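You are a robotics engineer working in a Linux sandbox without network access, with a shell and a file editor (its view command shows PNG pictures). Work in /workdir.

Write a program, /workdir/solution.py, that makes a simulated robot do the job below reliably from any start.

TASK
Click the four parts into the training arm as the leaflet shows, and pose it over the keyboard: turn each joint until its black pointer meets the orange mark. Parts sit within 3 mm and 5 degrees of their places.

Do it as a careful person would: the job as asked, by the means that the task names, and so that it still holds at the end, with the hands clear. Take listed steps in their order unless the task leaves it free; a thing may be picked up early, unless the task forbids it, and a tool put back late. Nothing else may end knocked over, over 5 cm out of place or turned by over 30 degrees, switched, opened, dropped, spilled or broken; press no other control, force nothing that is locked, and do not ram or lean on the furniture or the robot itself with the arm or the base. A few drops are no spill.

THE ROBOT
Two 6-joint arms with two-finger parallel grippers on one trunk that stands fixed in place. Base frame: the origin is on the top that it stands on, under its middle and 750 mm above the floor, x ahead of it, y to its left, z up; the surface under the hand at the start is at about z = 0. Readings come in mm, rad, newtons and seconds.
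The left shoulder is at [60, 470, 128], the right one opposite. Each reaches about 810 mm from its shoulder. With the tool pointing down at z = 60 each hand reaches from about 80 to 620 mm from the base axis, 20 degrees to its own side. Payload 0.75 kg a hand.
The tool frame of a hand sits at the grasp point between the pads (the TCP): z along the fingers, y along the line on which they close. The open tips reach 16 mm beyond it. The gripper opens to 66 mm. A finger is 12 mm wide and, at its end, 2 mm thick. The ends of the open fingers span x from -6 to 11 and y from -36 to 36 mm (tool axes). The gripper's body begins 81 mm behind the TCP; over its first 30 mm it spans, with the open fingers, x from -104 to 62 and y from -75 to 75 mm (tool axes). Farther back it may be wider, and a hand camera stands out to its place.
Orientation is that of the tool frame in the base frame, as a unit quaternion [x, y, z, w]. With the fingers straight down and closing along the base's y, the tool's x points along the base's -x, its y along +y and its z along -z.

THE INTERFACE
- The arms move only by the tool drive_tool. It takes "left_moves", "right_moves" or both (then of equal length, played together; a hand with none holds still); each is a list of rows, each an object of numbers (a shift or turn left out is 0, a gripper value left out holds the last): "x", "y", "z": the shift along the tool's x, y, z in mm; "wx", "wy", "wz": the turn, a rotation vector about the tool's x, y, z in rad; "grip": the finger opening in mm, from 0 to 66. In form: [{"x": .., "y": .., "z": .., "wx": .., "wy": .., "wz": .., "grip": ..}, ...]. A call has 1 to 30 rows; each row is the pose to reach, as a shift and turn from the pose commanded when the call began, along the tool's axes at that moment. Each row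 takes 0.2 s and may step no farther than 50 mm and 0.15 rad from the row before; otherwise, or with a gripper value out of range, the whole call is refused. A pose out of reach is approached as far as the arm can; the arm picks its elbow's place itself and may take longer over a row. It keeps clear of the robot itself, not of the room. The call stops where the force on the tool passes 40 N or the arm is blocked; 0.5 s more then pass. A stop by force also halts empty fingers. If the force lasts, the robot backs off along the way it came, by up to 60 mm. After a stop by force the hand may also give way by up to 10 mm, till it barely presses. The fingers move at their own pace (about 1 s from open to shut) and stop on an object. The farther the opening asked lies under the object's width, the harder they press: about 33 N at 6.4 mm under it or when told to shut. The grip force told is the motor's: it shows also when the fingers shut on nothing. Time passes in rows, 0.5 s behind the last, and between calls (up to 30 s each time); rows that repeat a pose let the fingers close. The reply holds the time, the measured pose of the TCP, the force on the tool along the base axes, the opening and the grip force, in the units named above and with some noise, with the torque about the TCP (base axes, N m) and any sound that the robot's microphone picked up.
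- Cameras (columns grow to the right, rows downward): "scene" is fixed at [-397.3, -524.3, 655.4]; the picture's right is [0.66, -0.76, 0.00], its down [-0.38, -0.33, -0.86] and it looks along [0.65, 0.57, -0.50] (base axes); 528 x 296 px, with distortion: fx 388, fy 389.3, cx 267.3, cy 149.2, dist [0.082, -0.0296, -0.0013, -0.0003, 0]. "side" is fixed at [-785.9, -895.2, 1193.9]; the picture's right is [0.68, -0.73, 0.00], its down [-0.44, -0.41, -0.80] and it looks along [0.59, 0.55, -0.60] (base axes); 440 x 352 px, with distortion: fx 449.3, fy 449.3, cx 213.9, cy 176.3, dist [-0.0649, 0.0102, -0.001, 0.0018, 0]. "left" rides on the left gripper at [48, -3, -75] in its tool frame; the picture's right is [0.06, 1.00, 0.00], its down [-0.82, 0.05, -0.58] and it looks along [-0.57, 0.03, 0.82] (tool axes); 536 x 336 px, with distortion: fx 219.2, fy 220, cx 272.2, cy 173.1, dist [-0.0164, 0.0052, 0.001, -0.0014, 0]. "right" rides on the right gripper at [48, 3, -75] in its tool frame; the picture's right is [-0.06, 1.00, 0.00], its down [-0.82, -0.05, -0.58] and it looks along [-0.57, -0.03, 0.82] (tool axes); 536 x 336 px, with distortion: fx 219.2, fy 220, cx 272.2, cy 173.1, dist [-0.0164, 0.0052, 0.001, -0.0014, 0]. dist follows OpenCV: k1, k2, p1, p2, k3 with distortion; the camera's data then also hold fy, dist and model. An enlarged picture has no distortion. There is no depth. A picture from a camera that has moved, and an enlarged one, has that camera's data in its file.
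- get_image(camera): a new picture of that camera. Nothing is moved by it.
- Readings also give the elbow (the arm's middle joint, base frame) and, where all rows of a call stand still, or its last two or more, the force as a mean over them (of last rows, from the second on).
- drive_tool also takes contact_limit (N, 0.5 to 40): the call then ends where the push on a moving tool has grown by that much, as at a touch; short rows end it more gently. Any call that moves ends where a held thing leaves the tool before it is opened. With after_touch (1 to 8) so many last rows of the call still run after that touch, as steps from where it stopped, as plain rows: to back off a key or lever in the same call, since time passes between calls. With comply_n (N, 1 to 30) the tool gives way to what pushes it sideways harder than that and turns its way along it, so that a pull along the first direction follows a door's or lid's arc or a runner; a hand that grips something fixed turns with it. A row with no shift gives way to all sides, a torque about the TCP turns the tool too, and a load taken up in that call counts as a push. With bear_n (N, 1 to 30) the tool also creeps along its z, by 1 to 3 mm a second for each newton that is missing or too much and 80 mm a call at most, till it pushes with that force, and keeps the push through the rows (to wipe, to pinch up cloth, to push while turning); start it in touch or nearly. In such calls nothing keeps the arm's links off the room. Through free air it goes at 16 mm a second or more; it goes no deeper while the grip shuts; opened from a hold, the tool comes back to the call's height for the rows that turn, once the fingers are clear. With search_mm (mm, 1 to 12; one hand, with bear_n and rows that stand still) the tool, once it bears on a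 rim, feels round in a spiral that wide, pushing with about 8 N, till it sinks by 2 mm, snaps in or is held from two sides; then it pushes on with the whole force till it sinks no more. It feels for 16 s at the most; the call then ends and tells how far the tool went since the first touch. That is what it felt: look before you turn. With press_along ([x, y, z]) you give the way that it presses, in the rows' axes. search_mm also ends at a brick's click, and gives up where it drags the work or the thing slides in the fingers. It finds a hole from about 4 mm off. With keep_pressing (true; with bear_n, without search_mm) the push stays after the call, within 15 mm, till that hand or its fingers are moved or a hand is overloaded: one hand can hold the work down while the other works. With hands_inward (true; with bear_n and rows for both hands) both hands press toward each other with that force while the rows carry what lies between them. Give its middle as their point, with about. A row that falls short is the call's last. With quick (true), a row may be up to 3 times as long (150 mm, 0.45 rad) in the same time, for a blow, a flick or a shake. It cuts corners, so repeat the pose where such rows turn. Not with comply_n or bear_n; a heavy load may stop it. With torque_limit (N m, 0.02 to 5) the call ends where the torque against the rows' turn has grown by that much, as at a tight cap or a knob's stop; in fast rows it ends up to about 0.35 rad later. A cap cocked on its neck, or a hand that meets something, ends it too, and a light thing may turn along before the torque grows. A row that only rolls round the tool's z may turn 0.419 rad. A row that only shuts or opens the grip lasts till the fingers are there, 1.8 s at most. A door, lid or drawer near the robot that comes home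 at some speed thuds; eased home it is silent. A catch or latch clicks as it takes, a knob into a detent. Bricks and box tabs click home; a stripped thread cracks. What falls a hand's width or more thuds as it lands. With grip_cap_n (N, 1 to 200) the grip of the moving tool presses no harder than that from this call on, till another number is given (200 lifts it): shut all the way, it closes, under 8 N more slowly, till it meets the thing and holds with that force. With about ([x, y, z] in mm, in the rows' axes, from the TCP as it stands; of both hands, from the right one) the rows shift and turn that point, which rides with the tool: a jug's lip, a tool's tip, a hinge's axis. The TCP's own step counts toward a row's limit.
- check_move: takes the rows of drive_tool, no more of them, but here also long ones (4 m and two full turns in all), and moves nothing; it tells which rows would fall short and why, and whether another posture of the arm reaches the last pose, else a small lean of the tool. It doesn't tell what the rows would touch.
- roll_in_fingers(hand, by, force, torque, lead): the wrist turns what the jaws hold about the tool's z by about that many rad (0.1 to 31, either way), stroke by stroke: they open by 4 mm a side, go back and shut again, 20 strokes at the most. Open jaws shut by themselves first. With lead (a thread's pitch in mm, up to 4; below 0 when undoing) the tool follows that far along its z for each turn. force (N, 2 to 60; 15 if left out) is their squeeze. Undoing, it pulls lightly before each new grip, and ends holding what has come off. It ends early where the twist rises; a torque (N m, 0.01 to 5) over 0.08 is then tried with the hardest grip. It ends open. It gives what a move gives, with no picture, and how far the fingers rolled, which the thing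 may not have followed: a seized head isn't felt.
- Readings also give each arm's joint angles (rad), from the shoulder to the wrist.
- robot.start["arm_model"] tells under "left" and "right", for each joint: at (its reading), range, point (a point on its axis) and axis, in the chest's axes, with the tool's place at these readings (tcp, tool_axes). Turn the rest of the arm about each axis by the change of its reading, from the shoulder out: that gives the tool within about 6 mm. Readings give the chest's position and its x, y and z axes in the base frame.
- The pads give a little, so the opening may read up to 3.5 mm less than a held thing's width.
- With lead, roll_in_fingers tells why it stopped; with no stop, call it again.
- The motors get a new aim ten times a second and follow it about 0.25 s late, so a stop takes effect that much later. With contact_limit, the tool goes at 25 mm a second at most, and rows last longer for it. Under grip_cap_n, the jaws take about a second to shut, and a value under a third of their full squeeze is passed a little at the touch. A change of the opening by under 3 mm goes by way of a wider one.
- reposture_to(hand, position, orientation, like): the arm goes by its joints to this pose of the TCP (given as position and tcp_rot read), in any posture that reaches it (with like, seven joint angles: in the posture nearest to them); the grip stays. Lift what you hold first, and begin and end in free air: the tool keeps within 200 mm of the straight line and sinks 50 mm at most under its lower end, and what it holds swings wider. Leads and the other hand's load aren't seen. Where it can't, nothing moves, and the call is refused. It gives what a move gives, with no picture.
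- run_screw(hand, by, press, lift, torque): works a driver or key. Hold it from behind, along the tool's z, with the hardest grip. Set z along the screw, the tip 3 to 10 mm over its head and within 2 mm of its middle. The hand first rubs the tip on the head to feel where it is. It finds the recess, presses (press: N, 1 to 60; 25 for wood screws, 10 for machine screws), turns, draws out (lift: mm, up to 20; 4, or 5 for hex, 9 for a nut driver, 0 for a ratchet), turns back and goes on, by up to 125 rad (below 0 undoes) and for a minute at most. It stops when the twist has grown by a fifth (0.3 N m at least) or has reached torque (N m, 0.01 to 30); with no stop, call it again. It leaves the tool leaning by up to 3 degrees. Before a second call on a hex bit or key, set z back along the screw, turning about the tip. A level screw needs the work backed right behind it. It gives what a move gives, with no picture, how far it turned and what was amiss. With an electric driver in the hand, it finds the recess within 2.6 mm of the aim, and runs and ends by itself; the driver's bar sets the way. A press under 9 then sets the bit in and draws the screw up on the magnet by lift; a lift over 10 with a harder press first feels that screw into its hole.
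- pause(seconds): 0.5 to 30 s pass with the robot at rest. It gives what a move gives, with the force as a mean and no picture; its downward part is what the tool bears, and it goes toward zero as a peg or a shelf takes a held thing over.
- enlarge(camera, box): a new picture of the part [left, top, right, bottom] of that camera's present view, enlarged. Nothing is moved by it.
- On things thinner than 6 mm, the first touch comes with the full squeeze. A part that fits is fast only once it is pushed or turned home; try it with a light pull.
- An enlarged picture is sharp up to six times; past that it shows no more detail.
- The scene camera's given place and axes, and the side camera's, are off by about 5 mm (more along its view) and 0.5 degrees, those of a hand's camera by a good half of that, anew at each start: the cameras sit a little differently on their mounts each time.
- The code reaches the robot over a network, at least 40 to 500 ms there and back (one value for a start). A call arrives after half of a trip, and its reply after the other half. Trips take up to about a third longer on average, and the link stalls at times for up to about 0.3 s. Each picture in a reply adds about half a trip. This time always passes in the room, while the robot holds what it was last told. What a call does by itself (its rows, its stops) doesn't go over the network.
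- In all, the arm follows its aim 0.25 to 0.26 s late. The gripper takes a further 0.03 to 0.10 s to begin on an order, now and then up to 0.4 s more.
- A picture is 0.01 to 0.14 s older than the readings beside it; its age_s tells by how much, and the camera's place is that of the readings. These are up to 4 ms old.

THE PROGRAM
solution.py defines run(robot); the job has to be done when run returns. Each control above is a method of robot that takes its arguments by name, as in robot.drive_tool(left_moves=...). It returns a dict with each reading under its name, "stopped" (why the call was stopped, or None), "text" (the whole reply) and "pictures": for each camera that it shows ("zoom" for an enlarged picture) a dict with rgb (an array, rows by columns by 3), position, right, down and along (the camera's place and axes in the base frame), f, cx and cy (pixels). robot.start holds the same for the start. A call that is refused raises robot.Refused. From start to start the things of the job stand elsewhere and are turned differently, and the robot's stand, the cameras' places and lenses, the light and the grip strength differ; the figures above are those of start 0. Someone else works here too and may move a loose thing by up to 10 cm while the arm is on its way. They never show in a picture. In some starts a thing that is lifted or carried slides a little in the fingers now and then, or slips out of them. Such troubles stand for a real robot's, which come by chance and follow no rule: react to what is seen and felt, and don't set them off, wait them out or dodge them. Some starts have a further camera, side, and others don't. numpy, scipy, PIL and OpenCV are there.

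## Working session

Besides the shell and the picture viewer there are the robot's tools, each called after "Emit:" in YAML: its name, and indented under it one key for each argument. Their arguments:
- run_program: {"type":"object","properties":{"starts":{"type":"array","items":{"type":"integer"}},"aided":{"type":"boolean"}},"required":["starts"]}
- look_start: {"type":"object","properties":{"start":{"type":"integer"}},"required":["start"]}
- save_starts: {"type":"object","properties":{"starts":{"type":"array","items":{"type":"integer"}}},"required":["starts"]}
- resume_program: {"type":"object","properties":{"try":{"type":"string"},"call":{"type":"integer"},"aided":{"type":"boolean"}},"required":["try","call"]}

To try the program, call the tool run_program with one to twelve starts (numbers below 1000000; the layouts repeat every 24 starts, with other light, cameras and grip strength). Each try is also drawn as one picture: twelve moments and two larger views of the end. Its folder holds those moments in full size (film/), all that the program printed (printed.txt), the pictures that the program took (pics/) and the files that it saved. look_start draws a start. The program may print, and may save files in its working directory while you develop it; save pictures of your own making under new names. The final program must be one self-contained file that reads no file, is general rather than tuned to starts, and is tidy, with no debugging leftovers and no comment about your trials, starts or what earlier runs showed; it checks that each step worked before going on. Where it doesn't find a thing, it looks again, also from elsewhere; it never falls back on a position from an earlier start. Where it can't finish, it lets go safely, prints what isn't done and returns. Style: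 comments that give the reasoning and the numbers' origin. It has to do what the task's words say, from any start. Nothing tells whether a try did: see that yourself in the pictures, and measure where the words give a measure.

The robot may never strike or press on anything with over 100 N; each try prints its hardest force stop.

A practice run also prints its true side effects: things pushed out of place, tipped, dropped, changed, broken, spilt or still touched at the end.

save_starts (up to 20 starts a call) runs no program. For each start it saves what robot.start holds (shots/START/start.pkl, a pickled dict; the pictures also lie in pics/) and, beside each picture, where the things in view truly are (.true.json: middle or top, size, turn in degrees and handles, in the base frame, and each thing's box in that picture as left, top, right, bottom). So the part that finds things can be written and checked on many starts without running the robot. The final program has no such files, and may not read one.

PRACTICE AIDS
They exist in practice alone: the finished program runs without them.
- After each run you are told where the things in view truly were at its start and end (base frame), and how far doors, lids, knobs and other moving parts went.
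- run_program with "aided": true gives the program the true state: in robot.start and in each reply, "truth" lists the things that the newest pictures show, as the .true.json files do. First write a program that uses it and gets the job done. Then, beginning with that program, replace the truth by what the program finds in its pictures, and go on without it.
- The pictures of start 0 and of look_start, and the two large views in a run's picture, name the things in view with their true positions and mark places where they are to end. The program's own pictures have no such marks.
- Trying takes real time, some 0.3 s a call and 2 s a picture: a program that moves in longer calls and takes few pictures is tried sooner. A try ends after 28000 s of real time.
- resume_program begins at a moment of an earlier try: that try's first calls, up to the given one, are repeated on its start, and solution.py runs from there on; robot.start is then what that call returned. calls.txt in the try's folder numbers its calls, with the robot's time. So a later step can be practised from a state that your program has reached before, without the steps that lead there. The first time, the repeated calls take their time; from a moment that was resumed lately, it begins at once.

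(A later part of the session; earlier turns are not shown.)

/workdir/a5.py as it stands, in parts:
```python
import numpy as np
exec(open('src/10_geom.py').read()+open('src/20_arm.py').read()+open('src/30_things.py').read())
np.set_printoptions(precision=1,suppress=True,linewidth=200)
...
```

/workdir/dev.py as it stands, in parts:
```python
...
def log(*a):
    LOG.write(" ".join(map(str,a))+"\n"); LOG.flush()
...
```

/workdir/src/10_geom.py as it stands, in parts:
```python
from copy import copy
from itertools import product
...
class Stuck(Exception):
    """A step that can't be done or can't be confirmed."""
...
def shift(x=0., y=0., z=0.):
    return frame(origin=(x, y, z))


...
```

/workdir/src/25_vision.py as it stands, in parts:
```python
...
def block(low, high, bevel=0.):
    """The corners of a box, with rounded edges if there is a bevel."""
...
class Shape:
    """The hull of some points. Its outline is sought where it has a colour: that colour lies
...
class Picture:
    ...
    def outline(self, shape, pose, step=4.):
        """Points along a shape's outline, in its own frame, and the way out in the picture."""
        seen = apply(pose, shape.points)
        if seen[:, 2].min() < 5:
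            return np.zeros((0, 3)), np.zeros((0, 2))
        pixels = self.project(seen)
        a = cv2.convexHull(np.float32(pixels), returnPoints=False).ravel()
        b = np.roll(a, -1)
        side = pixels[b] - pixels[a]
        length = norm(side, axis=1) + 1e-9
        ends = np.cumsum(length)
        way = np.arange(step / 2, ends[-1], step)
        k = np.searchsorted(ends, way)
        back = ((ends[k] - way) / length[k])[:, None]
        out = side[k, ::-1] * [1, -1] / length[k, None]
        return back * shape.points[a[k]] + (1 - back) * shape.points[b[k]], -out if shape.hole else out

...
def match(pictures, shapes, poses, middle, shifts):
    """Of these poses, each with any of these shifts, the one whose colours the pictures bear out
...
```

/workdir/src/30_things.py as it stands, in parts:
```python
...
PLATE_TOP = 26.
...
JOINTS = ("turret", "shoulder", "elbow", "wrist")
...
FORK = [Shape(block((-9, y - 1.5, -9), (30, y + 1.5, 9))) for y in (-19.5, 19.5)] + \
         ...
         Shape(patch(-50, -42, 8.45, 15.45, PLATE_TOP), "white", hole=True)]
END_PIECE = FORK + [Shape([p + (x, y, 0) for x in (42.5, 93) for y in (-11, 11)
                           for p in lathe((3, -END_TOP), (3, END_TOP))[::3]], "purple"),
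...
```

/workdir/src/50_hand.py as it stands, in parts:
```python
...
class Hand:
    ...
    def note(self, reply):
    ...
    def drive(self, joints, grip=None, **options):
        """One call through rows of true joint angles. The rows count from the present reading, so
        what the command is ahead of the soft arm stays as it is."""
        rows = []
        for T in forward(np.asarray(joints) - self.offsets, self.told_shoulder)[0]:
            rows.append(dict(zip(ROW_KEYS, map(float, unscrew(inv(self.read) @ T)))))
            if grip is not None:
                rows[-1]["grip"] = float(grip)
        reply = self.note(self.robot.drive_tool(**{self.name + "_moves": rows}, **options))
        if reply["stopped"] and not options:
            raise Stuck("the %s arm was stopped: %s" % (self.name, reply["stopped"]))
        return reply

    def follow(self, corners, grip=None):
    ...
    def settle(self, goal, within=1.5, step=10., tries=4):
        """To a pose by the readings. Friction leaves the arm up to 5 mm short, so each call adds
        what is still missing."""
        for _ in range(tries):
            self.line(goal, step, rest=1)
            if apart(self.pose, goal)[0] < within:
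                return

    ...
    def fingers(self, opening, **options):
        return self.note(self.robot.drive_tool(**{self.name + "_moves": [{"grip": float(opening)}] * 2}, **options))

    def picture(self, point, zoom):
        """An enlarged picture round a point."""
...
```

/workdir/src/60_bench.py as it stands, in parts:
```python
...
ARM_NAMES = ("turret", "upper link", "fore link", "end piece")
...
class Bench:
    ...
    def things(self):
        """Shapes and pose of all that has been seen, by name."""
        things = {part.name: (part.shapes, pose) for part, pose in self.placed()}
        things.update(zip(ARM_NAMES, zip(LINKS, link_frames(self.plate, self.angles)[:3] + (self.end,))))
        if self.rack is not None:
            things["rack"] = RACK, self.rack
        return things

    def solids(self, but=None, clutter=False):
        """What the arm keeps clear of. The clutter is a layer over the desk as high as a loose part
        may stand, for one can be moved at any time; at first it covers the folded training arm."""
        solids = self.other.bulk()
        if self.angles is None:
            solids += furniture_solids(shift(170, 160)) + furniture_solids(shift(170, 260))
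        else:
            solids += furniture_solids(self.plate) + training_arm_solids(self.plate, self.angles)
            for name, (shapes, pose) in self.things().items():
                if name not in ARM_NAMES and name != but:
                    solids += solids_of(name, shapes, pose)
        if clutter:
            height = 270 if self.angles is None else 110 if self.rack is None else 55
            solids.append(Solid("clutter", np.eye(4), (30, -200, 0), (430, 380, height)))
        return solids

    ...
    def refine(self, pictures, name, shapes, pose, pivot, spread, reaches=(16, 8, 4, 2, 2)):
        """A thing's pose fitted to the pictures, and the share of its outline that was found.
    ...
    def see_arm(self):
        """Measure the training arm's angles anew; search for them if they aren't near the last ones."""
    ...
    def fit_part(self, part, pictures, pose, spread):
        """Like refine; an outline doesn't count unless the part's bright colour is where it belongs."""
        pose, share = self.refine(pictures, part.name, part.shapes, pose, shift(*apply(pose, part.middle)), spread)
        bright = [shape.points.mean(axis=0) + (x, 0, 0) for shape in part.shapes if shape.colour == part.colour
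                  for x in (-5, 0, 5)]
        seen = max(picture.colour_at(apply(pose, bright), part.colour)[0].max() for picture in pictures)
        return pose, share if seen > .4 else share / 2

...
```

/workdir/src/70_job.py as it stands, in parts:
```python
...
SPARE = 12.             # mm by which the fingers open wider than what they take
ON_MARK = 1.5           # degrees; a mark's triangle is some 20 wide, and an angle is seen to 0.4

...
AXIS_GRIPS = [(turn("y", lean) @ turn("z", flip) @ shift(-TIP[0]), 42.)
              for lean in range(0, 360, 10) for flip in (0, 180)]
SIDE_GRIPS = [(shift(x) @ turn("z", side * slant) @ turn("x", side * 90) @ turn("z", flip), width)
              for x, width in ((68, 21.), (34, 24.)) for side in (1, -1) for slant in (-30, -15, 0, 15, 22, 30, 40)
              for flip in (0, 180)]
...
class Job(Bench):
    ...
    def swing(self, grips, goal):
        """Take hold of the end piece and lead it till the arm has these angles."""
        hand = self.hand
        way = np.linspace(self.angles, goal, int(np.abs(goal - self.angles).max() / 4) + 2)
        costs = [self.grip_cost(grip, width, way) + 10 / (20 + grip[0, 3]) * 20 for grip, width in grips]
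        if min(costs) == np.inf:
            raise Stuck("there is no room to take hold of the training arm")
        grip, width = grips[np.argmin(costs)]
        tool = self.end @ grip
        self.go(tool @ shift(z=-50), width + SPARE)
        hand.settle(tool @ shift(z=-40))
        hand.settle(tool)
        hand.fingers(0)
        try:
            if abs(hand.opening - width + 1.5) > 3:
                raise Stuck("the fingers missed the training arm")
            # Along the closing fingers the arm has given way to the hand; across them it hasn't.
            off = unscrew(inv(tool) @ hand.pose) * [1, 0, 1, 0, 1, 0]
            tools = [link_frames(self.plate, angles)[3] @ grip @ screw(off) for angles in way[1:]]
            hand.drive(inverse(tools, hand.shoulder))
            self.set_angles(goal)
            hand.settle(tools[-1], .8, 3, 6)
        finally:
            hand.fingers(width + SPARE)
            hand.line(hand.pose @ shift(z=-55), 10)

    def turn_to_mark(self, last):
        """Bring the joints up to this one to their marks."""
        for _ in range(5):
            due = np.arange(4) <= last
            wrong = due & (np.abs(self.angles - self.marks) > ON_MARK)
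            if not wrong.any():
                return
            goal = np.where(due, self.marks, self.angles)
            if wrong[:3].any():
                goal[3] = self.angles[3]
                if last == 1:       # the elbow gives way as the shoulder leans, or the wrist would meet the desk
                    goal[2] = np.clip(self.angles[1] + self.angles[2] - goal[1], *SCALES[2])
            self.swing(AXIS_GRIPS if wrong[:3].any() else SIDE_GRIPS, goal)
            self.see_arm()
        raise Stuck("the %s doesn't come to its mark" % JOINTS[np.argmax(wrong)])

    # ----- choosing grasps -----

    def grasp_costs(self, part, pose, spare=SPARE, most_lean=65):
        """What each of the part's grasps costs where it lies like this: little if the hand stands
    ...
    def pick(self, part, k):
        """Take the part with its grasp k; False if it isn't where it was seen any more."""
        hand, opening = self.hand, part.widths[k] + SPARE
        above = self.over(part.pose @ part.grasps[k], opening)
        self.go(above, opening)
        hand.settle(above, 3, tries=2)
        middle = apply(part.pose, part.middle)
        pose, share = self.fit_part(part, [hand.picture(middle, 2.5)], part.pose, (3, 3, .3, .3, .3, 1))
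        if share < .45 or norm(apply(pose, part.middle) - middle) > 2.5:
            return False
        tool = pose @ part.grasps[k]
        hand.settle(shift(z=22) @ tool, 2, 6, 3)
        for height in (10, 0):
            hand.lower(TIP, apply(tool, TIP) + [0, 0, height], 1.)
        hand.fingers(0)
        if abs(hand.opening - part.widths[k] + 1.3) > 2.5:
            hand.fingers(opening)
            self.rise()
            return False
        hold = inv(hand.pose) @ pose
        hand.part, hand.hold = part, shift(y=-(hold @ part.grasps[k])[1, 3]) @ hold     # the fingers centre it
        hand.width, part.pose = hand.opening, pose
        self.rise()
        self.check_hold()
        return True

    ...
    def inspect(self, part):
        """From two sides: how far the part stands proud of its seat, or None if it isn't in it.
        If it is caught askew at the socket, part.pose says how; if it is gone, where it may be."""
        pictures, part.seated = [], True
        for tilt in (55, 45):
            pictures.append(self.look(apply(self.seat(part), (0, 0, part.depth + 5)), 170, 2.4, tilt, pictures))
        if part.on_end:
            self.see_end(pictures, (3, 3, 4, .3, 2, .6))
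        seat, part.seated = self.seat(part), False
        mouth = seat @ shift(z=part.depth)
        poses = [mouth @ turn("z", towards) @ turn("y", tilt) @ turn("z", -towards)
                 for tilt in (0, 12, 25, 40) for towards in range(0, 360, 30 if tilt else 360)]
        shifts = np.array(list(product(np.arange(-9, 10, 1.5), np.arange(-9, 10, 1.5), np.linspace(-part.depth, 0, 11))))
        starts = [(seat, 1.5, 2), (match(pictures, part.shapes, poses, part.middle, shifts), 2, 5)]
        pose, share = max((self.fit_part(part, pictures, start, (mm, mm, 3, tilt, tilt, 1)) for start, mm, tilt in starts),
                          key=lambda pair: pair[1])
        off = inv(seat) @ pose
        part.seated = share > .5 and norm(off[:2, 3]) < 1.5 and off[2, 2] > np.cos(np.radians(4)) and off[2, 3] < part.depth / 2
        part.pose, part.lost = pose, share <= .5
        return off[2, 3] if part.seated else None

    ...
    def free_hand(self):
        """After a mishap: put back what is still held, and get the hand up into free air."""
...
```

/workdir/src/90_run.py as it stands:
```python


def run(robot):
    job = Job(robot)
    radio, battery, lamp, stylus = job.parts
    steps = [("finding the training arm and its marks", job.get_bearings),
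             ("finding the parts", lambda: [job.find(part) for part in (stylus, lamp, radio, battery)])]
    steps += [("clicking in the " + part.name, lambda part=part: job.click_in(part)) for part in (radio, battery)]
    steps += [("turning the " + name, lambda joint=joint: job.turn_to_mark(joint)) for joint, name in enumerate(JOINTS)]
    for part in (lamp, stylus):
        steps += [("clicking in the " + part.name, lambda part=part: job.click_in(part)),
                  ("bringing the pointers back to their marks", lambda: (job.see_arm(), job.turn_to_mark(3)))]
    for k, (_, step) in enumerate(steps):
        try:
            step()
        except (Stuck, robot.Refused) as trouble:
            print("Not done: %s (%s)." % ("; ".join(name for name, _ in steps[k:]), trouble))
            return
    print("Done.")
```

View /workdir/v/a.png

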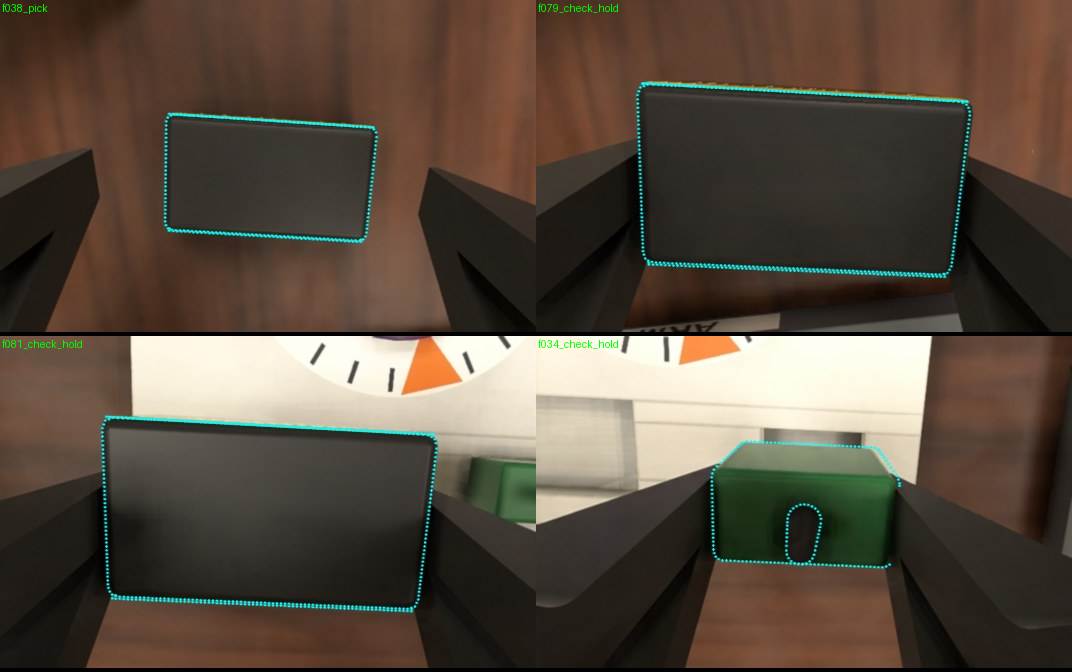

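View /workdir/v/b.png

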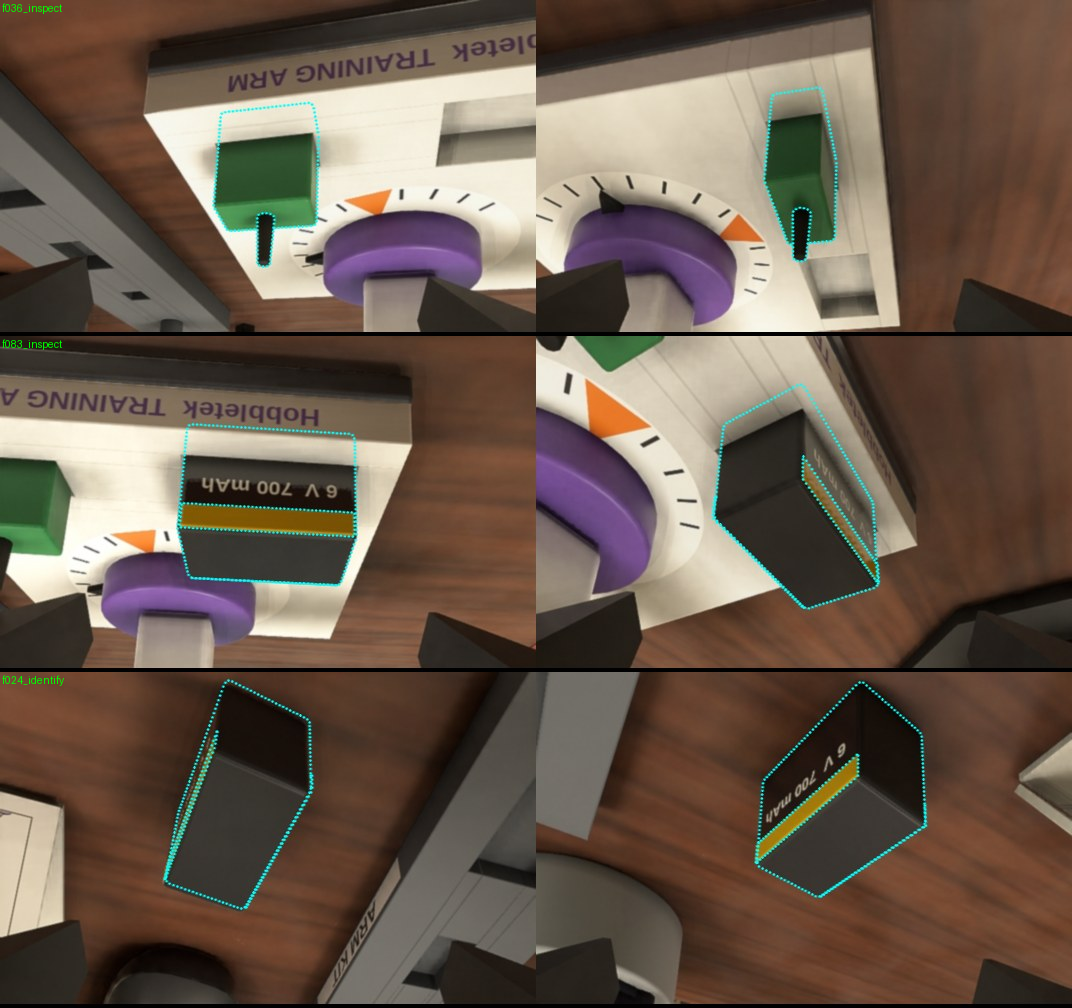

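```bash
cd /workdir && python3 - <<'EOF'
import re
def sub(f,a,b,n=1):
    s=open(f).read(); assert s.count(a)>=1,(f,a); open(f,'w').write(s.replace(a,b,n))
sub('src/25_vision.py','''        ends = np.cumsum(length)
        way = np.arange(step / 2, ends[-1], step)
''','''        ends = np.cumsum(length)
        edge_on = cv2.contourArea(np.float32(pixels[a])) < 2 * ends[-1]     # under 4 pixels wide
        way = np.arange(step / 2, 0 if edge_on else ends[-1], step)
''')
sub('src/30_things.py','''END_PIECE = FORK''','''PLATE_BODY = [Shape(block((-74, -74, 0), (74, 74, PLATE_TOP)))]
END_PIECE = FORK''')
sub('src/60_bench.py','''        if self.rack is not None:
            things["rack"]''','''        things["plate"] = PLATE_BODY, self.plate
        if self.rack is not None:
            things["rack"]''')
sub('src/60_bench.py','''if name not in ARM_NAMES and name != but:''','''if name not in ARM_NAMES + ("plate", but):''')
sub('src/70_job.py','''        pose, share = self.fit_part(part, [hand.picture(middle, 2.5)], part.pose, (3, 3, .3, .3, .3, 1))
''','''        pose, share = self.refine([hand.picture(middle, 2.5)], part.name, part.shapes, part.pose, shift(*middle),
                                  (3, 3, .3, .3, .3, 1))
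''')
sub('src/70_job.py','''        starts = [(seat, 1.5, 2), (match(pictures, part.shapes, poses, part.middle, shifts), 2, 5)]
        pose, share = max((self.fit_part(part, pictures, start, (mm, mm, 3, tilt, tilt, 1)) for start, mm, tilt in starts),
                          key=lambda pair: pair[1])
''','''        pose, share = self.fit_part(part, pictures, seat, (1.5, 1.5, 3, 2, 2, 1))
        if share < .7:
            askew = match(pictures, part.shapes, poses, part.middle, shifts)
            pose, share = max((pose, share), self.fit_part(part, pictures, askew, (2, 2, 3, 5, 5, 1)), key=lambda pair: pair[1])
''')
sub('src/70_job.py','ON_MARK = 1.5 ','ON_MARK = 2.  ')
sub('src/70_job.py','''        hand.settle(tool @ shift(z=-40))
        hand.settle(tool)
        hand.fingers(0)
        try:
''','''        hand.settle(tool @ shift(z=-40))
        try:
            hand.settle(tool)
            hand.fingers(0)
''')
sub('src/70_job.py','''        for _ in range(5):
            due = np.arange(4) <= last
''','''        trouble, due = "the %s doesn't come to its mark" % JOINTS[last], np.arange(4) <= last
        for _ in range(6):
''')
sub('src/70_job.py','''            self.swing(AXIS_GRIPS if wrong[:3].any() else SIDE_GRIPS, goal)
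            self.see_arm()
        raise Stuck("the %s doesn't come to its mark" % JOINTS[np.argmax(wrong)])
''','''            try:
                self.swing(AXIS_GRIPS if wrong[:3].any() else SIDE_GRIPS, goal)
            except Stuck as mishap:
                trouble = str(mishap)
            self.see_arm()
        raise Stuck(trouble)
''')
sub('src/50_hand.py','''        reply = self.note(self.robot.drive_tool(**{self.name + "_moves": rows}, **options))
''','''        try:
            reply = self.note(self.robot.drive_tool(**{self.name + "_moves": rows}, **options))
        except self.robot.Refused as refusal:
            raise Stuck("a move was refused: %s" % refusal)
''')
sub('src/90_run.py','''        except (Stuck, robot.Refused) as trouble:
            print("Not done: %s (%s)." % ("; ".join(name for name, _ in steps[k:]), trouble))
            return
''','''        except Stuck as trouble:
            print("Not done: %s (%s)." % ("; ".join(name for name, _ in steps[k:]), trouble))
            with suppress(Stuck):
                job.free_hand()
            return
''')
sub('src/10_geom.py','from copy import copy','from contextlib import suppress\nfrom copy import copy')
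EOF
./mk.sh; python3 -c "import ast;ast.parse(open('solution.py').read())"
```

```text
(no output)
```

Emit:
run_program:
  starts: [3,9,14,21]
  aided: true

```text
start 3: the program ran to its end; ended at 945 s after 475 calls; force stops 0; side effects: none; picture: runs/039_start3/film.png
truly, at the start (base frame, mm): battery pack middle [154.0, -9.0, 25.0], turned 2.0 degrees; radio receiver middle [321.0, 142.0, 25.0], turned 67.0 degrees; signal lamp middle [203.0, -105.0, 16.0], turned -101.0 degrees; stylus middle [336.0, -2.0, 63.0], turned 2.0 degrees; training arm shoulder middle [192.0, 160.0, 196.0], turned to 0.0 degrees (shut -30.0, open 75.0); training arm elbow middle [192.0, 224.0, 166.0], turned to 45.0 degrees (shut -75.0, open 45.0); usb stick middle [372.0, -242.0, 154.0], turned -177.0 degrees; left mouse button middle [322.0, -94.0, 23.0], slid to -0.0 (shut 0.0, open 1.0); scroll wheel middle [325.0, -109.0, 22.0], turned to -0.0 degrees (shut 0.0, open 360.0); right mouse button middle [318.0, -123.0, 23.0], slid to -0.0 (shut 0.0, open 1.0); training arm wrist middle [192.0, 298.0, 145.0], turned to -45.0 degrees (shut -75.0, open 75.0); mouse middle [295.0, -105.0, 18.0], turned -98.0 degrees; keypad point key middle [469.0, -29.0, 20.0], slid to -0.0 (shut 0.0, open 4.0); keypad enter key middle [479.0, -48.0, 21.0], slid to -0.0 (shut 0.0, open 4.0); arm kit rack middle [236.0, -6.0, 40.0], turned 2.0 degrees; keypad zero key middle [468.0, -1.0, 20.0], slid to -0.0 (shut 0.0, open 4.0)
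truly, at the end (base frame, mm): battery pack middle [120.0, 196.0, 33.0], turned -90.0 degrees; radio receiver middle [120.0, 118.0, 39.0], turned -90.0 degrees; signal lamp middle [466.0, 234.0, 138.0], turned 15.0 degrees; stylus middle [492.0, 241.0, 114.0], turned 11.0 degrees; training arm elbow middle [386.0, 212.0, 134.0], turned to -44.5 degrees (shut -75.0, open 45.0); training arm shoulder middle [274.0, 182.0, 145.0], turned to 62.0 degrees (shut -30.0, open 75.0); training arm wrist middle [465.0, 233.0, 122.0], turned to -14.9 degrees (shut -75.0, open 75.0); training arm leaflet middle [265.0, -335.0, 115.0], turned -90.0 degrees; eject button middle [388.0, -272.0, 255.0], slid to -0.0 (shut 0.0, open 1.0); training arm turret middle [192.0, 160.0, 68.0], turned to 15.0 degrees (shut -45.0, open 135.0); usb stick middle [372.0, -242.0, 154.0], turned -177.0 degrees; left alt key middle [461.0, 306.0, 20.0], slid to -0.0 (shut 0.0, open 4.0); left system key middle [460.0, 330.0, 20.0], slid to -0.0 (shut 0.0, open 4.0); space key middle [462.0, 240.0, 20.0], slid to -0.0 (shut 0.0, open 4.0); left control key middle [460.0, 356.0, 20.0], slid to -0.0 (shut 0.0, open 4.0); fan lead middle [328.0, 438.0, 19.0]
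truly, parts that move: training arm shoulder turns from -30 (shut) to 75 (open) degrees: 0 at the start, 0 to 62 on the way, 62 at the end; training arm elbow turns from -75 (shut) to 45 (open) degrees: 45 at the start, -45 to 45 on the way, -44.5 at the end; left mouse button slides from 0 (shut) to 1 (open) mm: -0 at the start, -0 to -0 on the way, -0 at the end; scroll wheel turns from 0 (shut) to 360 (open) degrees: -0 at the start, -0 to -0 on the way, -0 at the end; right mouse button slides from 0 (shut) to 1 (open) mm: -0 at the start, -0 to -0 on the way, -0 at the end; training arm wrist turns from -75 (shut) to 75 (open) degrees: -45 at the start, -45.3 to -14.8 on the way, -14.9 at the end; keypad point key slides from 0 (shut) to 4 (open) mm: -0 at the start, -0 to -0 on the way, -0 at the end; keypad enter key slides from 0 (shut) to 4 (open) mm: -0 at the start, -0 to -0 on the way, -0 at the end

start 9: the program ran to its end; ended at 69 s after 32 calls; force stops 0; side effects: none; picture: runs/039_start9/film.png
truly, at the start (base frame, mm): battery pack middle [57.0, 116.0, 18.0], turned -76.0 degrees; radio receiver middle [293.0, 245.0, 25.0], turned -126.0 degrees; signal lamp middle [350.0, 245.0, 16.0], turned -1.0 degrees; stylus middle [334.0, 122.0, 63.0], turned -2.0 degrees; twenty-four volt fan middle [425.0, -430.0, 13.0], turned -71.0 degrees; twenty-four volt fan rotor middle [425.0, -430.0, 11.0], turned to -0.0 degrees (shut 0.0, open 360.0); twelve volt fan middle [398.0, -560.0, 13.0], turned -94.0 degrees; twelve volt fan rotor middle [398.0, -560.0, 11.0], turned to -0.0 degrees (shut 0.0, open 360.0); usb stick middle [330.0, -391.0, 8.0], turned -22.0 degrees; blank disc middle [275.0, -500.0, 10.0], turned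 -90.0 degrees; disc holder middle [275.0, -500.0, 10.0], turned -90.0 degrees; training arm elbow middle [192.0, 326.0, 163.0], turned to 45.0 degrees (shut -75.0, open 45.0); training arm shoulder middle [192.0, 264.0, 196.0], turned to 2.5 degrees (shut -30.0, open 75.0); twelve volt fan plug middle [517.0, -546.0, 5.0], turned -94.0 degrees; usb stick middle [278.0, -370.0, 8.0], turned -114.0 degrees; training arm wrist middle [192.0, 399.0, 134.0], turned to -39.2 degrees (shut -75.0, open 75.0)
truly, at the end (base frame, mm): battery pack middle [57.0, 116.0, 18.0], turned -76.0 degrees; radio receiver middle [293.0, 245.0, 25.0], turned -126.0 degrees; signal lamp middle [350.0, 245.0, 16.0], turned -1.0 degrees; stylus middle [334.0, 122.0, 63.0], turned -2.0 degrees; training arm wrist middle [192.0, 399.0, 134.0], turned to -39.2 degrees (shut -75.0, open 75.0); training arm elbow middle [192.0, 326.0, 163.0], turned to 45.0 degrees (shut -75.0, open 45.0); twenty-four volt fan middle [425.0, -430.0, 13.0], turned -71.0 degrees; twenty-four volt fan rotor middle [425.0, -430.0, 11.0], turned to -0.0 degrees (shut 0.0, open 360.0); twelve volt fan middle [398.0, -560.0, 13.0], turned -94.0 degrees; twelve volt fan rotor middle [398.0, -560.0, 11.0], turned to -0.0 degrees (shut 0.0, open 360.0); fan lead middle [237.0, 611.0, 13.0]; fan lead middle [285.0, 562.0, 20.0]; usb stick middle [330.0, -391.0, 8.0], turned -22.0 degrees; blank disc middle [275.0, -500.0, 10.0], turned -90.0 degrees; training arm shoulder middle [192.0, 264.0, 196.0], turned to 2.5 degrees (shut -30.0, open 75.0); disc holder middle [275.0, -500.0, 10.0], turned -90.0 degrees
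truly, parts that move: twenty-four volt fan rotor turns from 0 (shut) to 360 (open) degrees: -0 at the start, -0 to -0 on the way, -0 at the end; twelve volt fan rotor turns from 0 (shut) to 360 (open) degrees: -0 at the start, -0 to -0 on the way, -0 at the end; training arm elbow turns from -75 (shut) to 45 (open) degrees: 45 at the start, 45 to 45 on the way, 45 at the end; training arm shoulder turns from -30 (shut) to 75 (open) degrees: 2.5 at the start, 2.5 to 2.5 on the way, 2.5 at the end; training arm wrist turns from -75 (shut) to 75 (open) degrees: -39.2 at the start, -39.2 to -39.2 on the way, -39.2 at the end; training arm turret turns from -45 (shut) to 135 (open) degrees: 90.2 at the start, 90.2 to 90.2 on the way, 90.2 at the end

start 14: the program ran to its end; ended at 892 s after 447 calls; force stops 0; side effects: none; picture: runs/039_start14/film.png
truly, at the start (base frame, mm): battery pack middle [107.0, -43.0, 14.0], turned -4.0 degrees; radio receiver middle [318.0, 191.0, 25.0], turned 45.0 degrees; signal lamp middle [389.0, 38.0, 16.0], turned -140.0 degrees; stylus middle [320.0, 37.0, 63.0], turned 0.0 degrees; training arm shoulder middle [192.0, 210.0, 196.0], turned to 0.0 degrees (shut -30.0, open 75.0); usb stick middle [372.0, -192.0, 154.0], turned -177.0 degrees; training arm elbow middle [192.0, 274.0, 166.0], turned to 45.0 degrees (shut -75.0, open 45.0); left mouse button middle [322.0, -44.0, 23.0], slid to -0.0 (shut 0.0, open 1.0); scroll wheel middle [325.0, -59.0, 22.0], turned to -0.0 degrees (shut 0.0, open 360.0); training arm wrist middle [192.0, 348.0, 145.0], turned to -45.0 degrees (shut -75.0, open 75.0); right mouse button middle [318.0, -73.0, 23.0], slid to -0.0 (shut 0.0, open 1.0); disc tray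 middle [451.0, -214.0, 262.0], slid to 0.0 (shut 0.0, open 130.0); mouse middle [295.0, -55.0, 18.0], turned -98.0 degrees; keypad point key middle [469.0, 21.0, 20.0], slid to -0.0 (shut 0.0, open 4.0); keypad enter key middle [479.0, 2.0, 21.0], slid to -0.0 (shut 0.0, open 4.0); keypad zero key middle [468.0, 49.0, 20.0], slid to -0.0 (shut 0.0, open 4.0)
truly, at the end (base frame, mm): battery pack middle [120.0, 246.0, 33.0], turned 91.0 degrees; radio receiver middle [120.0, 168.0, 39.0], turned -91.0 degrees; signal lamp middle [465.0, 283.0, 146.0], turned 15.0 degrees; stylus middle [492.0, 290.0, 123.0], turned 6.0 degrees; training arm elbow middle [385.0, 262.0, 139.0], turned to -44.5 degrees (shut -75.0, open 45.0); training arm shoulder middle [273.0, 232.0, 147.0], turned to 60.5 degrees (shut -30.0, open 75.0); training arm leaflet middle [265.0, -285.0, 115.0], turned -90.0 degrees; training arm wrist middle [464.0, 283.0, 130.0], turned to -14.9 degrees (shut -75.0, open 75.0); usb stick middle [372.0, -192.0, 154.0], turned -177.0 degrees; usb stick middle [330.0, -441.0, 8.0], turned -22.0 degrees; disc tray middle [451.0, -214.0, 262.0], slid to 0.0 (shut 0.0, open 130.0); blank disc middle [275.0, -550.0, 10.0], turned -90.0 degrees; disc holder middle [275.0, -550.0, 10.0], turned -90.0 degrees; monitor screen middle [697.0, 251.0, 215.0], turned to 10.4 degrees (shut -5.0, open 22.0); space key middle [462.0, 290.0, 20.0], slid to -0.0 (shut 0.0, open 4.0); training arm turret middle [192.0, 210.0, 68.0], turned to 15.0 degrees (shut -45.0, open 135.0)
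truly, parts that move: training arm shoulder turns from -30 (shut) to 75 (open) degrees: 0 at the start, 0 to 60.5 on the way, 60.5 at the end; training arm elbow turns from -75 (shut) to 45 (open) degrees: 45 at the start, -45.4 to 45 on the way, -44.5 at the end; left mouse button slides from 0 (shut) to 1 (open) mm: -0 at the start, -0 to -0 on the way, -0 at the end; scroll wheel turns from 0 (shut) to 360 (open) degrees: -0 at the start, -0 to -0 on the way, -0 at the end; training arm wrist turns from -75 (shut) to 75 (open) degrees: -45 at the start, -45.3 to -14.9 on the way, -14.9 at the end; right mouse button slides from 0 (shut) to 1 (open) mm: -0 at the start, -0 to -0 on the way, -0 at the end; disc tray slides from 0 (shut) to 130 (open) mm: 0 at the start, 0 to 0 on the way, 0 at the end; keypad point key slides from 0 (shut) to 4 (open) mm: -0 at the start, -0 to -0 on the way, -0 at the end

start 21: the program ran to its end; ended at 690 s after 258 calls; force stops 0; side effects: none; picture: runs/039_start21/film.png
truly, at the start (base frame, mm): battery pack middle [195.0, -35.0, 18.0], turned -91.0 degrees; radio receiver middle [222.0, 52.0, 32.0], turned 12.0 degrees; signal lamp middle [272.0, 4.0, 10.0], turned 5.0 degrees; stylus middle [328.0, 74.0, 63.0], turned 12.0 degrees; usb stick middle [372.0, -191.0, 154.0], turned -178.0 degrees; training arm shoulder middle [192.0, 210.0, 196.0], turned to 0.0 degrees (shut -30.0, open 75.0); training arm elbow middle [192.0, 274.0, 166.0], turned to 45.0 degrees (shut -75.0, open 45.0); left mouse button middle [322.0, -44.0, 23.0], slid to -0.0 (shut 0.0, open 1.0); scroll wheel middle [325.0, -59.0, 22.0], turned to -0.0 degrees (shut 0.0, open 360.0); right mouse button middle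 [318.0, -73.0, 23.0], slid to -0.0 (shut 0.0, open 1.0); disc tray middle [450.0, -214.0, 262.0], slid to 0.1 (shut 0.0, open 130.0); mouse middle [295.0, -55.0, 18.0], turned -98.0 degrees; training arm wrist middle [192.0, 348.0, 145.0], turned to -45.0 degrees (shut -75.0, open 75.0); keypad point key middle [469.0, 21.0, 20.0], slid to -0.0 (shut 0.0, open 4.0); keypad enter key middle [479.0, 2.0, 21.0], slid to -0.0 (shut 0.0, open 4.0); keypad zero key middle [468.0, 49.0, 20.0], slid to -0.0 (shut 0.0, open 4.0)
truly, at the end (base frame, mm): battery pack middle [120.0, 246.0, 32.0], turned -90.0 degrees; radio receiver middle [120.0, 168.0, 39.0], turned -91.0 degrees; signal lamp middle [272.0, 4.0, 10.0], turned 5.0 degrees; stylus middle [326.0, 78.0, 63.0], turned 12.0 degrees; training arm leaflet middle [265.0, -285.0, 115.0], turned -90.0 degrees; training arm elbow middle [384.0, 262.0, 142.0], turned to -44.5 degrees (shut -75.0, open 45.0); training arm shoulder middle [272.0, 232.0, 149.0], turned to 59.7 degrees (shut -30.0, open 75.0); training arm wrist middle [464.0, 283.0, 135.0], turned to -16.1 degrees (shut -75.0, open 75.0); usb stick middle [372.0, -191.0, 154.0], turned -178.0 degrees; usb stick middle [330.0, -441.0, 8.0], turned -22.0 degrees; blank disc middle [275.0, -550.0, 10.0], turned -90.0 degrees; disc tray middle [450.0, -214.0, 262.0], slid to 0.1 (shut 0.0, open 130.0); disc holder middle [275.0, -550.0, 10.0], turned -90.0 degrees; twenty-four volt fan middle [425.0, -480.0, 13.0], turned -71.0 degrees; twenty-four volt fan rotor middle [425.0, -480.0, 11.0], turned to -0.0 degrees (shut 0.0, open 360.0); insulating tape middle [265.0, -655.0, 10.0], turned -90.0 degrees
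truly, parts that move: training arm shoulder turns from -30 (shut) to 75 (open) degrees: 0 at the start, 0 to 60 on the way, 59.7 at the end; training arm elbow turns from -75 (shut) to 45 (open) degrees: 45 at the start, -44.5 to 45 on the way, -44.5 at the end; left mouse button slides from 0 (shut) to 1 (open) mm: -0 at the start, -0 to -0 on the way, -0 at the end; scroll wheel turns from 0 (shut) to 360 (open) degrees: -0 at the start, -0 to -0 on the way, -0 at the end; right mouse button slides from 0 (shut) to 1 (open) mm: -0 at the start, -0 to -0 on the way, -0 at the end; disc tray slides from 0 (shut) to 130 (open) mm: 0.1 at the start, 0.1 to 0.1 on the way, 0.1 at the end; training arm wrist turns from -75 (shut) to 75 (open) degrees: -45 at the start, -45.2 to -16.1 on the way, -16.1 at the end; keypad point key slides from 0 (shut) to 4 (open) mm: -0 at the start, -0 to -0 on the way, -0 at the end
```

```bash
cd /workdir; cat > lg.sh <<'EOF'
#!/bin/bash
# lg.sh run [from-pattern]: compact log
sed -n "/${2:-.}/,\$p" /workdir/runs/$1/log.txt | grep -v "f... \(identify\|check_hold\|see_end\)\|^read_mark\|^release\|^click_in" | sed 's/ hand \[.*//; s/leaflet \[[^]]*\]\[[^]]*\]//; s/ stopped stopped in row.*//' | cut -c1-${3:-140}
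EOF
chmod +x lg.sh; echo == 9; ./lg.sh 039_start9; echo == 21; ./lg.sh 039_start21; tail -qn1 runs/039_*/log.txt | cut -c1-20
```

```text
== 9
  slab ([165. 243.   0.] y0.0 t0.0, 0.23)
  slab ([153. 255.   0.] y-3.0 t0.0, 0.35)
  slab ([150. 276.   0.] y-3.0 t0.0, 0.35)
  slab ([168. 246.   0.] y-3.0 t0.0, 0.25)
  slab ([177. 243.   0.] y-3.0 t0.0, 0.23)
  slab ([156. 252.   0.] y-3.0 t0.0, 0.37)
  f001 calibrate 0.80 [171.16, 263.39, 0.81] [3, 4, 5, 6]
rough_angles(..) c20-20 t40 -> (90.00, 0.00, 45.00, -37.50) 
  f002 fit_angles 0.74 [90.35, 2.37, 45.4, -39.56] [3, 4, 5, 6]
  f003 calibrate 0.84 [170.98, 263.04, 0.6, 90.29, 2.47, 45.25, -39.48] [3, 4, 5, 6]
get_bearings() c2-30 t66 STUCK a move was refused: row 1 steps farther than a row can; nothing moved
Not done: finding the training arm and its marks; finding the parts; clicking in the radio receiver; clicking in the battery pack; turning t
free_hand() c30-32 t69 -> None
real 97 s pack [57.0, 116.0, 18.0][-76.0, 0] receiver [293.0, 245.0, 25.0][-126.0, 0] lamp [350.0, 245.0, 16.0][-1.0, 0] stylus [334.0, 122.
== 21
  slab ([ 90. 165.   0.] y-21.0 t0.0, 0.23)
  slab ([177. 240.   0.] y6.0 t0.0, 0.41)
  slab ([168. 243.   0.] y0.0 t0.0, 0.30)
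  slab ([165. 219.   0.] y6.0 t0.0, 0.27)
  f001 calibrate 0.74 [180.55, 208.67, 0.64] [1, 2, 3, 4]
rough_angles((., ., ., .)) c14-14 t30 -> (90.00, 0.00, 45.00, -45.00) 
  f002 fit_angles 0.70 [89.84, -0.65, 45.54, -45.13] [1, 2, 3, 4]
  f003 calibrate 0.80 [180.74, 208.58, 0.1, 89.92, -0.24, 45.33, -44.98] [1, 2, 3, 4]
  f004 calibrate 0.84 [180.71, 209.46, -0.05, 90.17, -0.14, 44.48, -44.26] [5, 6, 7, 8]
  f005 calibrate 0.82 [180.27, 209.1, -0.03, 89.93, -0.11, 44.7, -44.26] [9, 10, 11, 12]
get_bearings() c2-37 t94 -> None [180.3 209.1   0. ] y-0.0 t0.0 [ 89.9  -0.1  44.7 -44.3] marks [ 15.  60. -45. -15.] | shoulder [0.0] elbow
  slab ([240.  54.   0.] y12.0 t0.0, 0.39)
  f006 survey 0.93 [-1.24, -2.02, 0.0, -0.0, -0.02, 0.21] [15, 16, 17, 18]
survey() c37-52 t133 -> None [239.2  51.8   0. ] y12.2 t0.0
likely_places(stylus) c52-52 t133 -> ([336.  75.  95.], [306. -15.  20.], [387. -21.  20.], [381.  75.  20.]) 
identify(stylus, [336.  75.  95.]) c52-61 t166 -> True [338.3  73.3  19.7] y1.1 t0.2 | stylus [328.0, 74.0, 63.0][12.0, 0]
likely_places(signal) c61-61 t166 -> ([285.  -6.  20.]) 
identify(signal, [285.  -6.  20.]) c61-68 t187 -> True [280.6  19.4   9.9] y-173.7 t90.1 | lamp [272.0, 4.0, 10.0][5.0, 91]
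likely_places(radio) c68-68 t187 -> ([231.  48.  20.]) 
identify(radio, [231.  48.  20.]) c68-77 t216 -> True [232.5  51.    7.4] y12.7 t0.3 | receiver [222.0, 52.0, 32.0][12.0, 0]
likely_places(battery) c77-77 t216 -> ([204. -45.  35.], [60. -6. 20.], [342.  66.  20.], [147.  33.  20.]) 
identify(battery, [204. -45.  35.]) c77-86 t244 -> True [204.8 -35.8  -0.3] y88.4 t0.5 | pack [195.0, -35.0, 18.0][-91.0, 0]
plan(radio) c86-86 t244 -> (69, None)
  f031 pick 1.00 [0.07, -0.12, -0.19, 0.01, -0.01, -0.6] [31]
check_hold() c97-98 t268 -> None [-1.6  0.2 35. ] y90.0 t170.3
pick(radio, 69) c86-98 t268 -> True
check_hold() c100-101 t276 -> None [-1.8  0.4 35.1] y89.4 t169.9
   ** t284.0 heard: snap
   ** t284.0
press_in(radio, [0. 0. 0.] y180.0 t0.0) c98-106 t288 -> None
  f036 inspect 0.91 [0.11, 0.31, 0.27, -0.31, -0.01, -1.09] [34, 35]
inspect(radio) c106-111 t302 -> 0.27
plan(battery) c111-111 t302 -> (78, None)
  f037 pick 0.47 [-0.41, 0.1, -0.11, -0.03, 0.02, 0.37] [36]
check_hold() c129-130 t337 -> None [-2.2  0.3 31.4] y-89.9 t166.1
pick(battery, 78) c111-130 t337 -> True
check_hold() c131-132 t342 -> None [-2.7  0.2 31.5] y-89.9 t165.4
   ** t357.3 heard: snap
   ** t357.3
press_in(battery, [0. 0. 0.] y0.0 t0.0) c130-141 t361 -> None
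  f042 inspect 0.66 [0.27, 0.37, 0.32, -0.13, 0.71, -0.03] [39, 40]
  f043 inspect 0.66 [1.01, 1.87, -5.28, -0.12, 12.69, -0.05] [39, 40]
inspect(battery) c141-146 t374 -> 0.33
   ** t393.6 heard: click, click, click, click
swing(.., [ 15.   -0.1  44.7 -44.3]) c146-160 t405 -> None
  f044 fit_angles 0.61 [14.51, 0.62, 44.6, -42.52] [41, 42]
see_arm() c160-166 t420 -> None [ 14.5   0.6  44.6 -42.5] | shoulder [0.3] elbow [44.9] wrist [-44.7]  turret [14.9] arm [170.0, 210.0, 13.0
   ** t439.0 heard: click, click, click, click
   ** t441.3 heard: click, click
swing(.., [ 15.   60.  -14.8 -42.5]) c166-183 t451 -> None
  f045 fit_angles 0.73 [15.27, 60.42, -16.29, -43.52] [43, 44]
see_arm() c183-189 t465 -> None [ 15.3  60.4 -16.3 -43.5] | shoulder [60.0] elbow [-15.6] wrist [-44.6]  turret [14.0] arm [170.0, 210.0, 13
   ** t486.3 heard: click
   ** t489.5 heard: click
swing(.., [ 15.   60.  -45.  -43.5]) c189-205 t495 -> None
  f046 fit_angles 0.72 [14.97, 60.14, -45.19, -43.93] [45, 46]
see_arm() c205-211 t511 -> None [ 15.   60.1 -45.2 -43.9] | shoulder [59.7] elbow [-44.5] wrist [-44.7]  turret [15.1] arm [170.0, 210.0, 13
   ** t528.8 heard: click
swing(.., [ 15.  60. -45. -15.]) c211-226 t540 -> None
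  f047 fit_angles 0.75 [15.08, 60.11, -44.98, -15.07] [47, 48]
see_arm() c226-232 t557 -> None [ 15.1  60.1 -45.  -15.1] | shoulder [59.7] elbow [-44.5] wrist [-16.1]  turret [15.1] arm [170.0, 210.0, 13
free_spot(signal) c232-232 t557 -> [110.3 359.1   0. ]
plan(signal) c232-232 t557 STUCK there is no room to take the signal lamp
free_hand() c232-234 t570 -> None
free_spot(signal) c234-234 t570 -> [110.3 359.1   0. ]
plan(signal) c234-234 t570 STUCK there is no room to take the signal lamp
free_hand() c234-236 t580 -> None
free_spot(signal) c236-236 t580 -> [110.3 359.1   0. ]
plan(signal) c236-236 t580 STUCK there is no room to take the signal lamp
free_hand() c236-238 t591 -> None
free_spot(signal) c238-238 t591 -> [110.3 359.1   0. ]
plan(signal) c238-238 t591 STUCK there is no room to take the signal lamp
free_hand() c238-240 t602 -> None
free_spot(signal) c240-240 t602 -> [110.3 359.1   0. ]
plan(signal) c240-240 t602 STUCK there is no room to take the signal lamp
free_hand() c240-242 t613 -> None
free_spot(signal) c242-242 t613 -> [110.3 359.1   0. ]
plan(signal) c242-242 t613 STUCK there is no room to take the signal lamp
free_hand() c242-244 t624 -> None
free_spot(signal) c244-244 t624 -> [110.3 359.1   0. ]
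plan(signal) c244-244 t624 STUCK there is no room to take the signal lamp
free_hand() c244-246 t635 -> None
free_spot(signal) c246-246 t635 -> [110.3 359.1   0. ]
plan(signal) c246-246 t635 STUCK there is no room to take the signal lamp
free_hand() c246-248 t646 -> None
free_spot(signal) c248-248 t646 -> [110.3 359.1   0. ]
plan(signal) c248-248 t646 STUCK there is no room to take the signal lamp
free_hand() c248-250 t657 -> None
free_spot(signal) c250-250 t657 -> [110.3 359.1   0. ]
plan(signal) c250-250 t657 STUCK there is no room to take the signal lamp
free_hand() c250-252 t668 -> None
free_spot(signal) c252-252 t668 -> [110.3 359.1   0. ]
plan(signal) c252-252 t668 STUCK there is no room to take the signal lamp
free_hand() c252-254 t678 -> None
free_spot(signal) c254-254 t678 -> [110.3 359.1   0. ]
plan(signal) c254-254 t678 STUCK there is no room to take the signal lamp
free_hand() c254-256 t688 -> None
Not done: clicking in the signal lamp; bringing the pointers back to their marks; clicking in the stylus; bringing the pointers back to thei
free_hand() c256-258 t690 -> None
real 990 s pack [120.0, 246.0, 32.0][-90.0, 0] receiver [120.0, 168.0, 39.0][-91.0, 0] lamp [272.0, 4.0, 10.0][5.0, 91] stylus [326.0, 78.0,
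real 1295 s pack [12
real 990 s pack [120
real 1304 s pack [12
real 97 s pack [57.0
```

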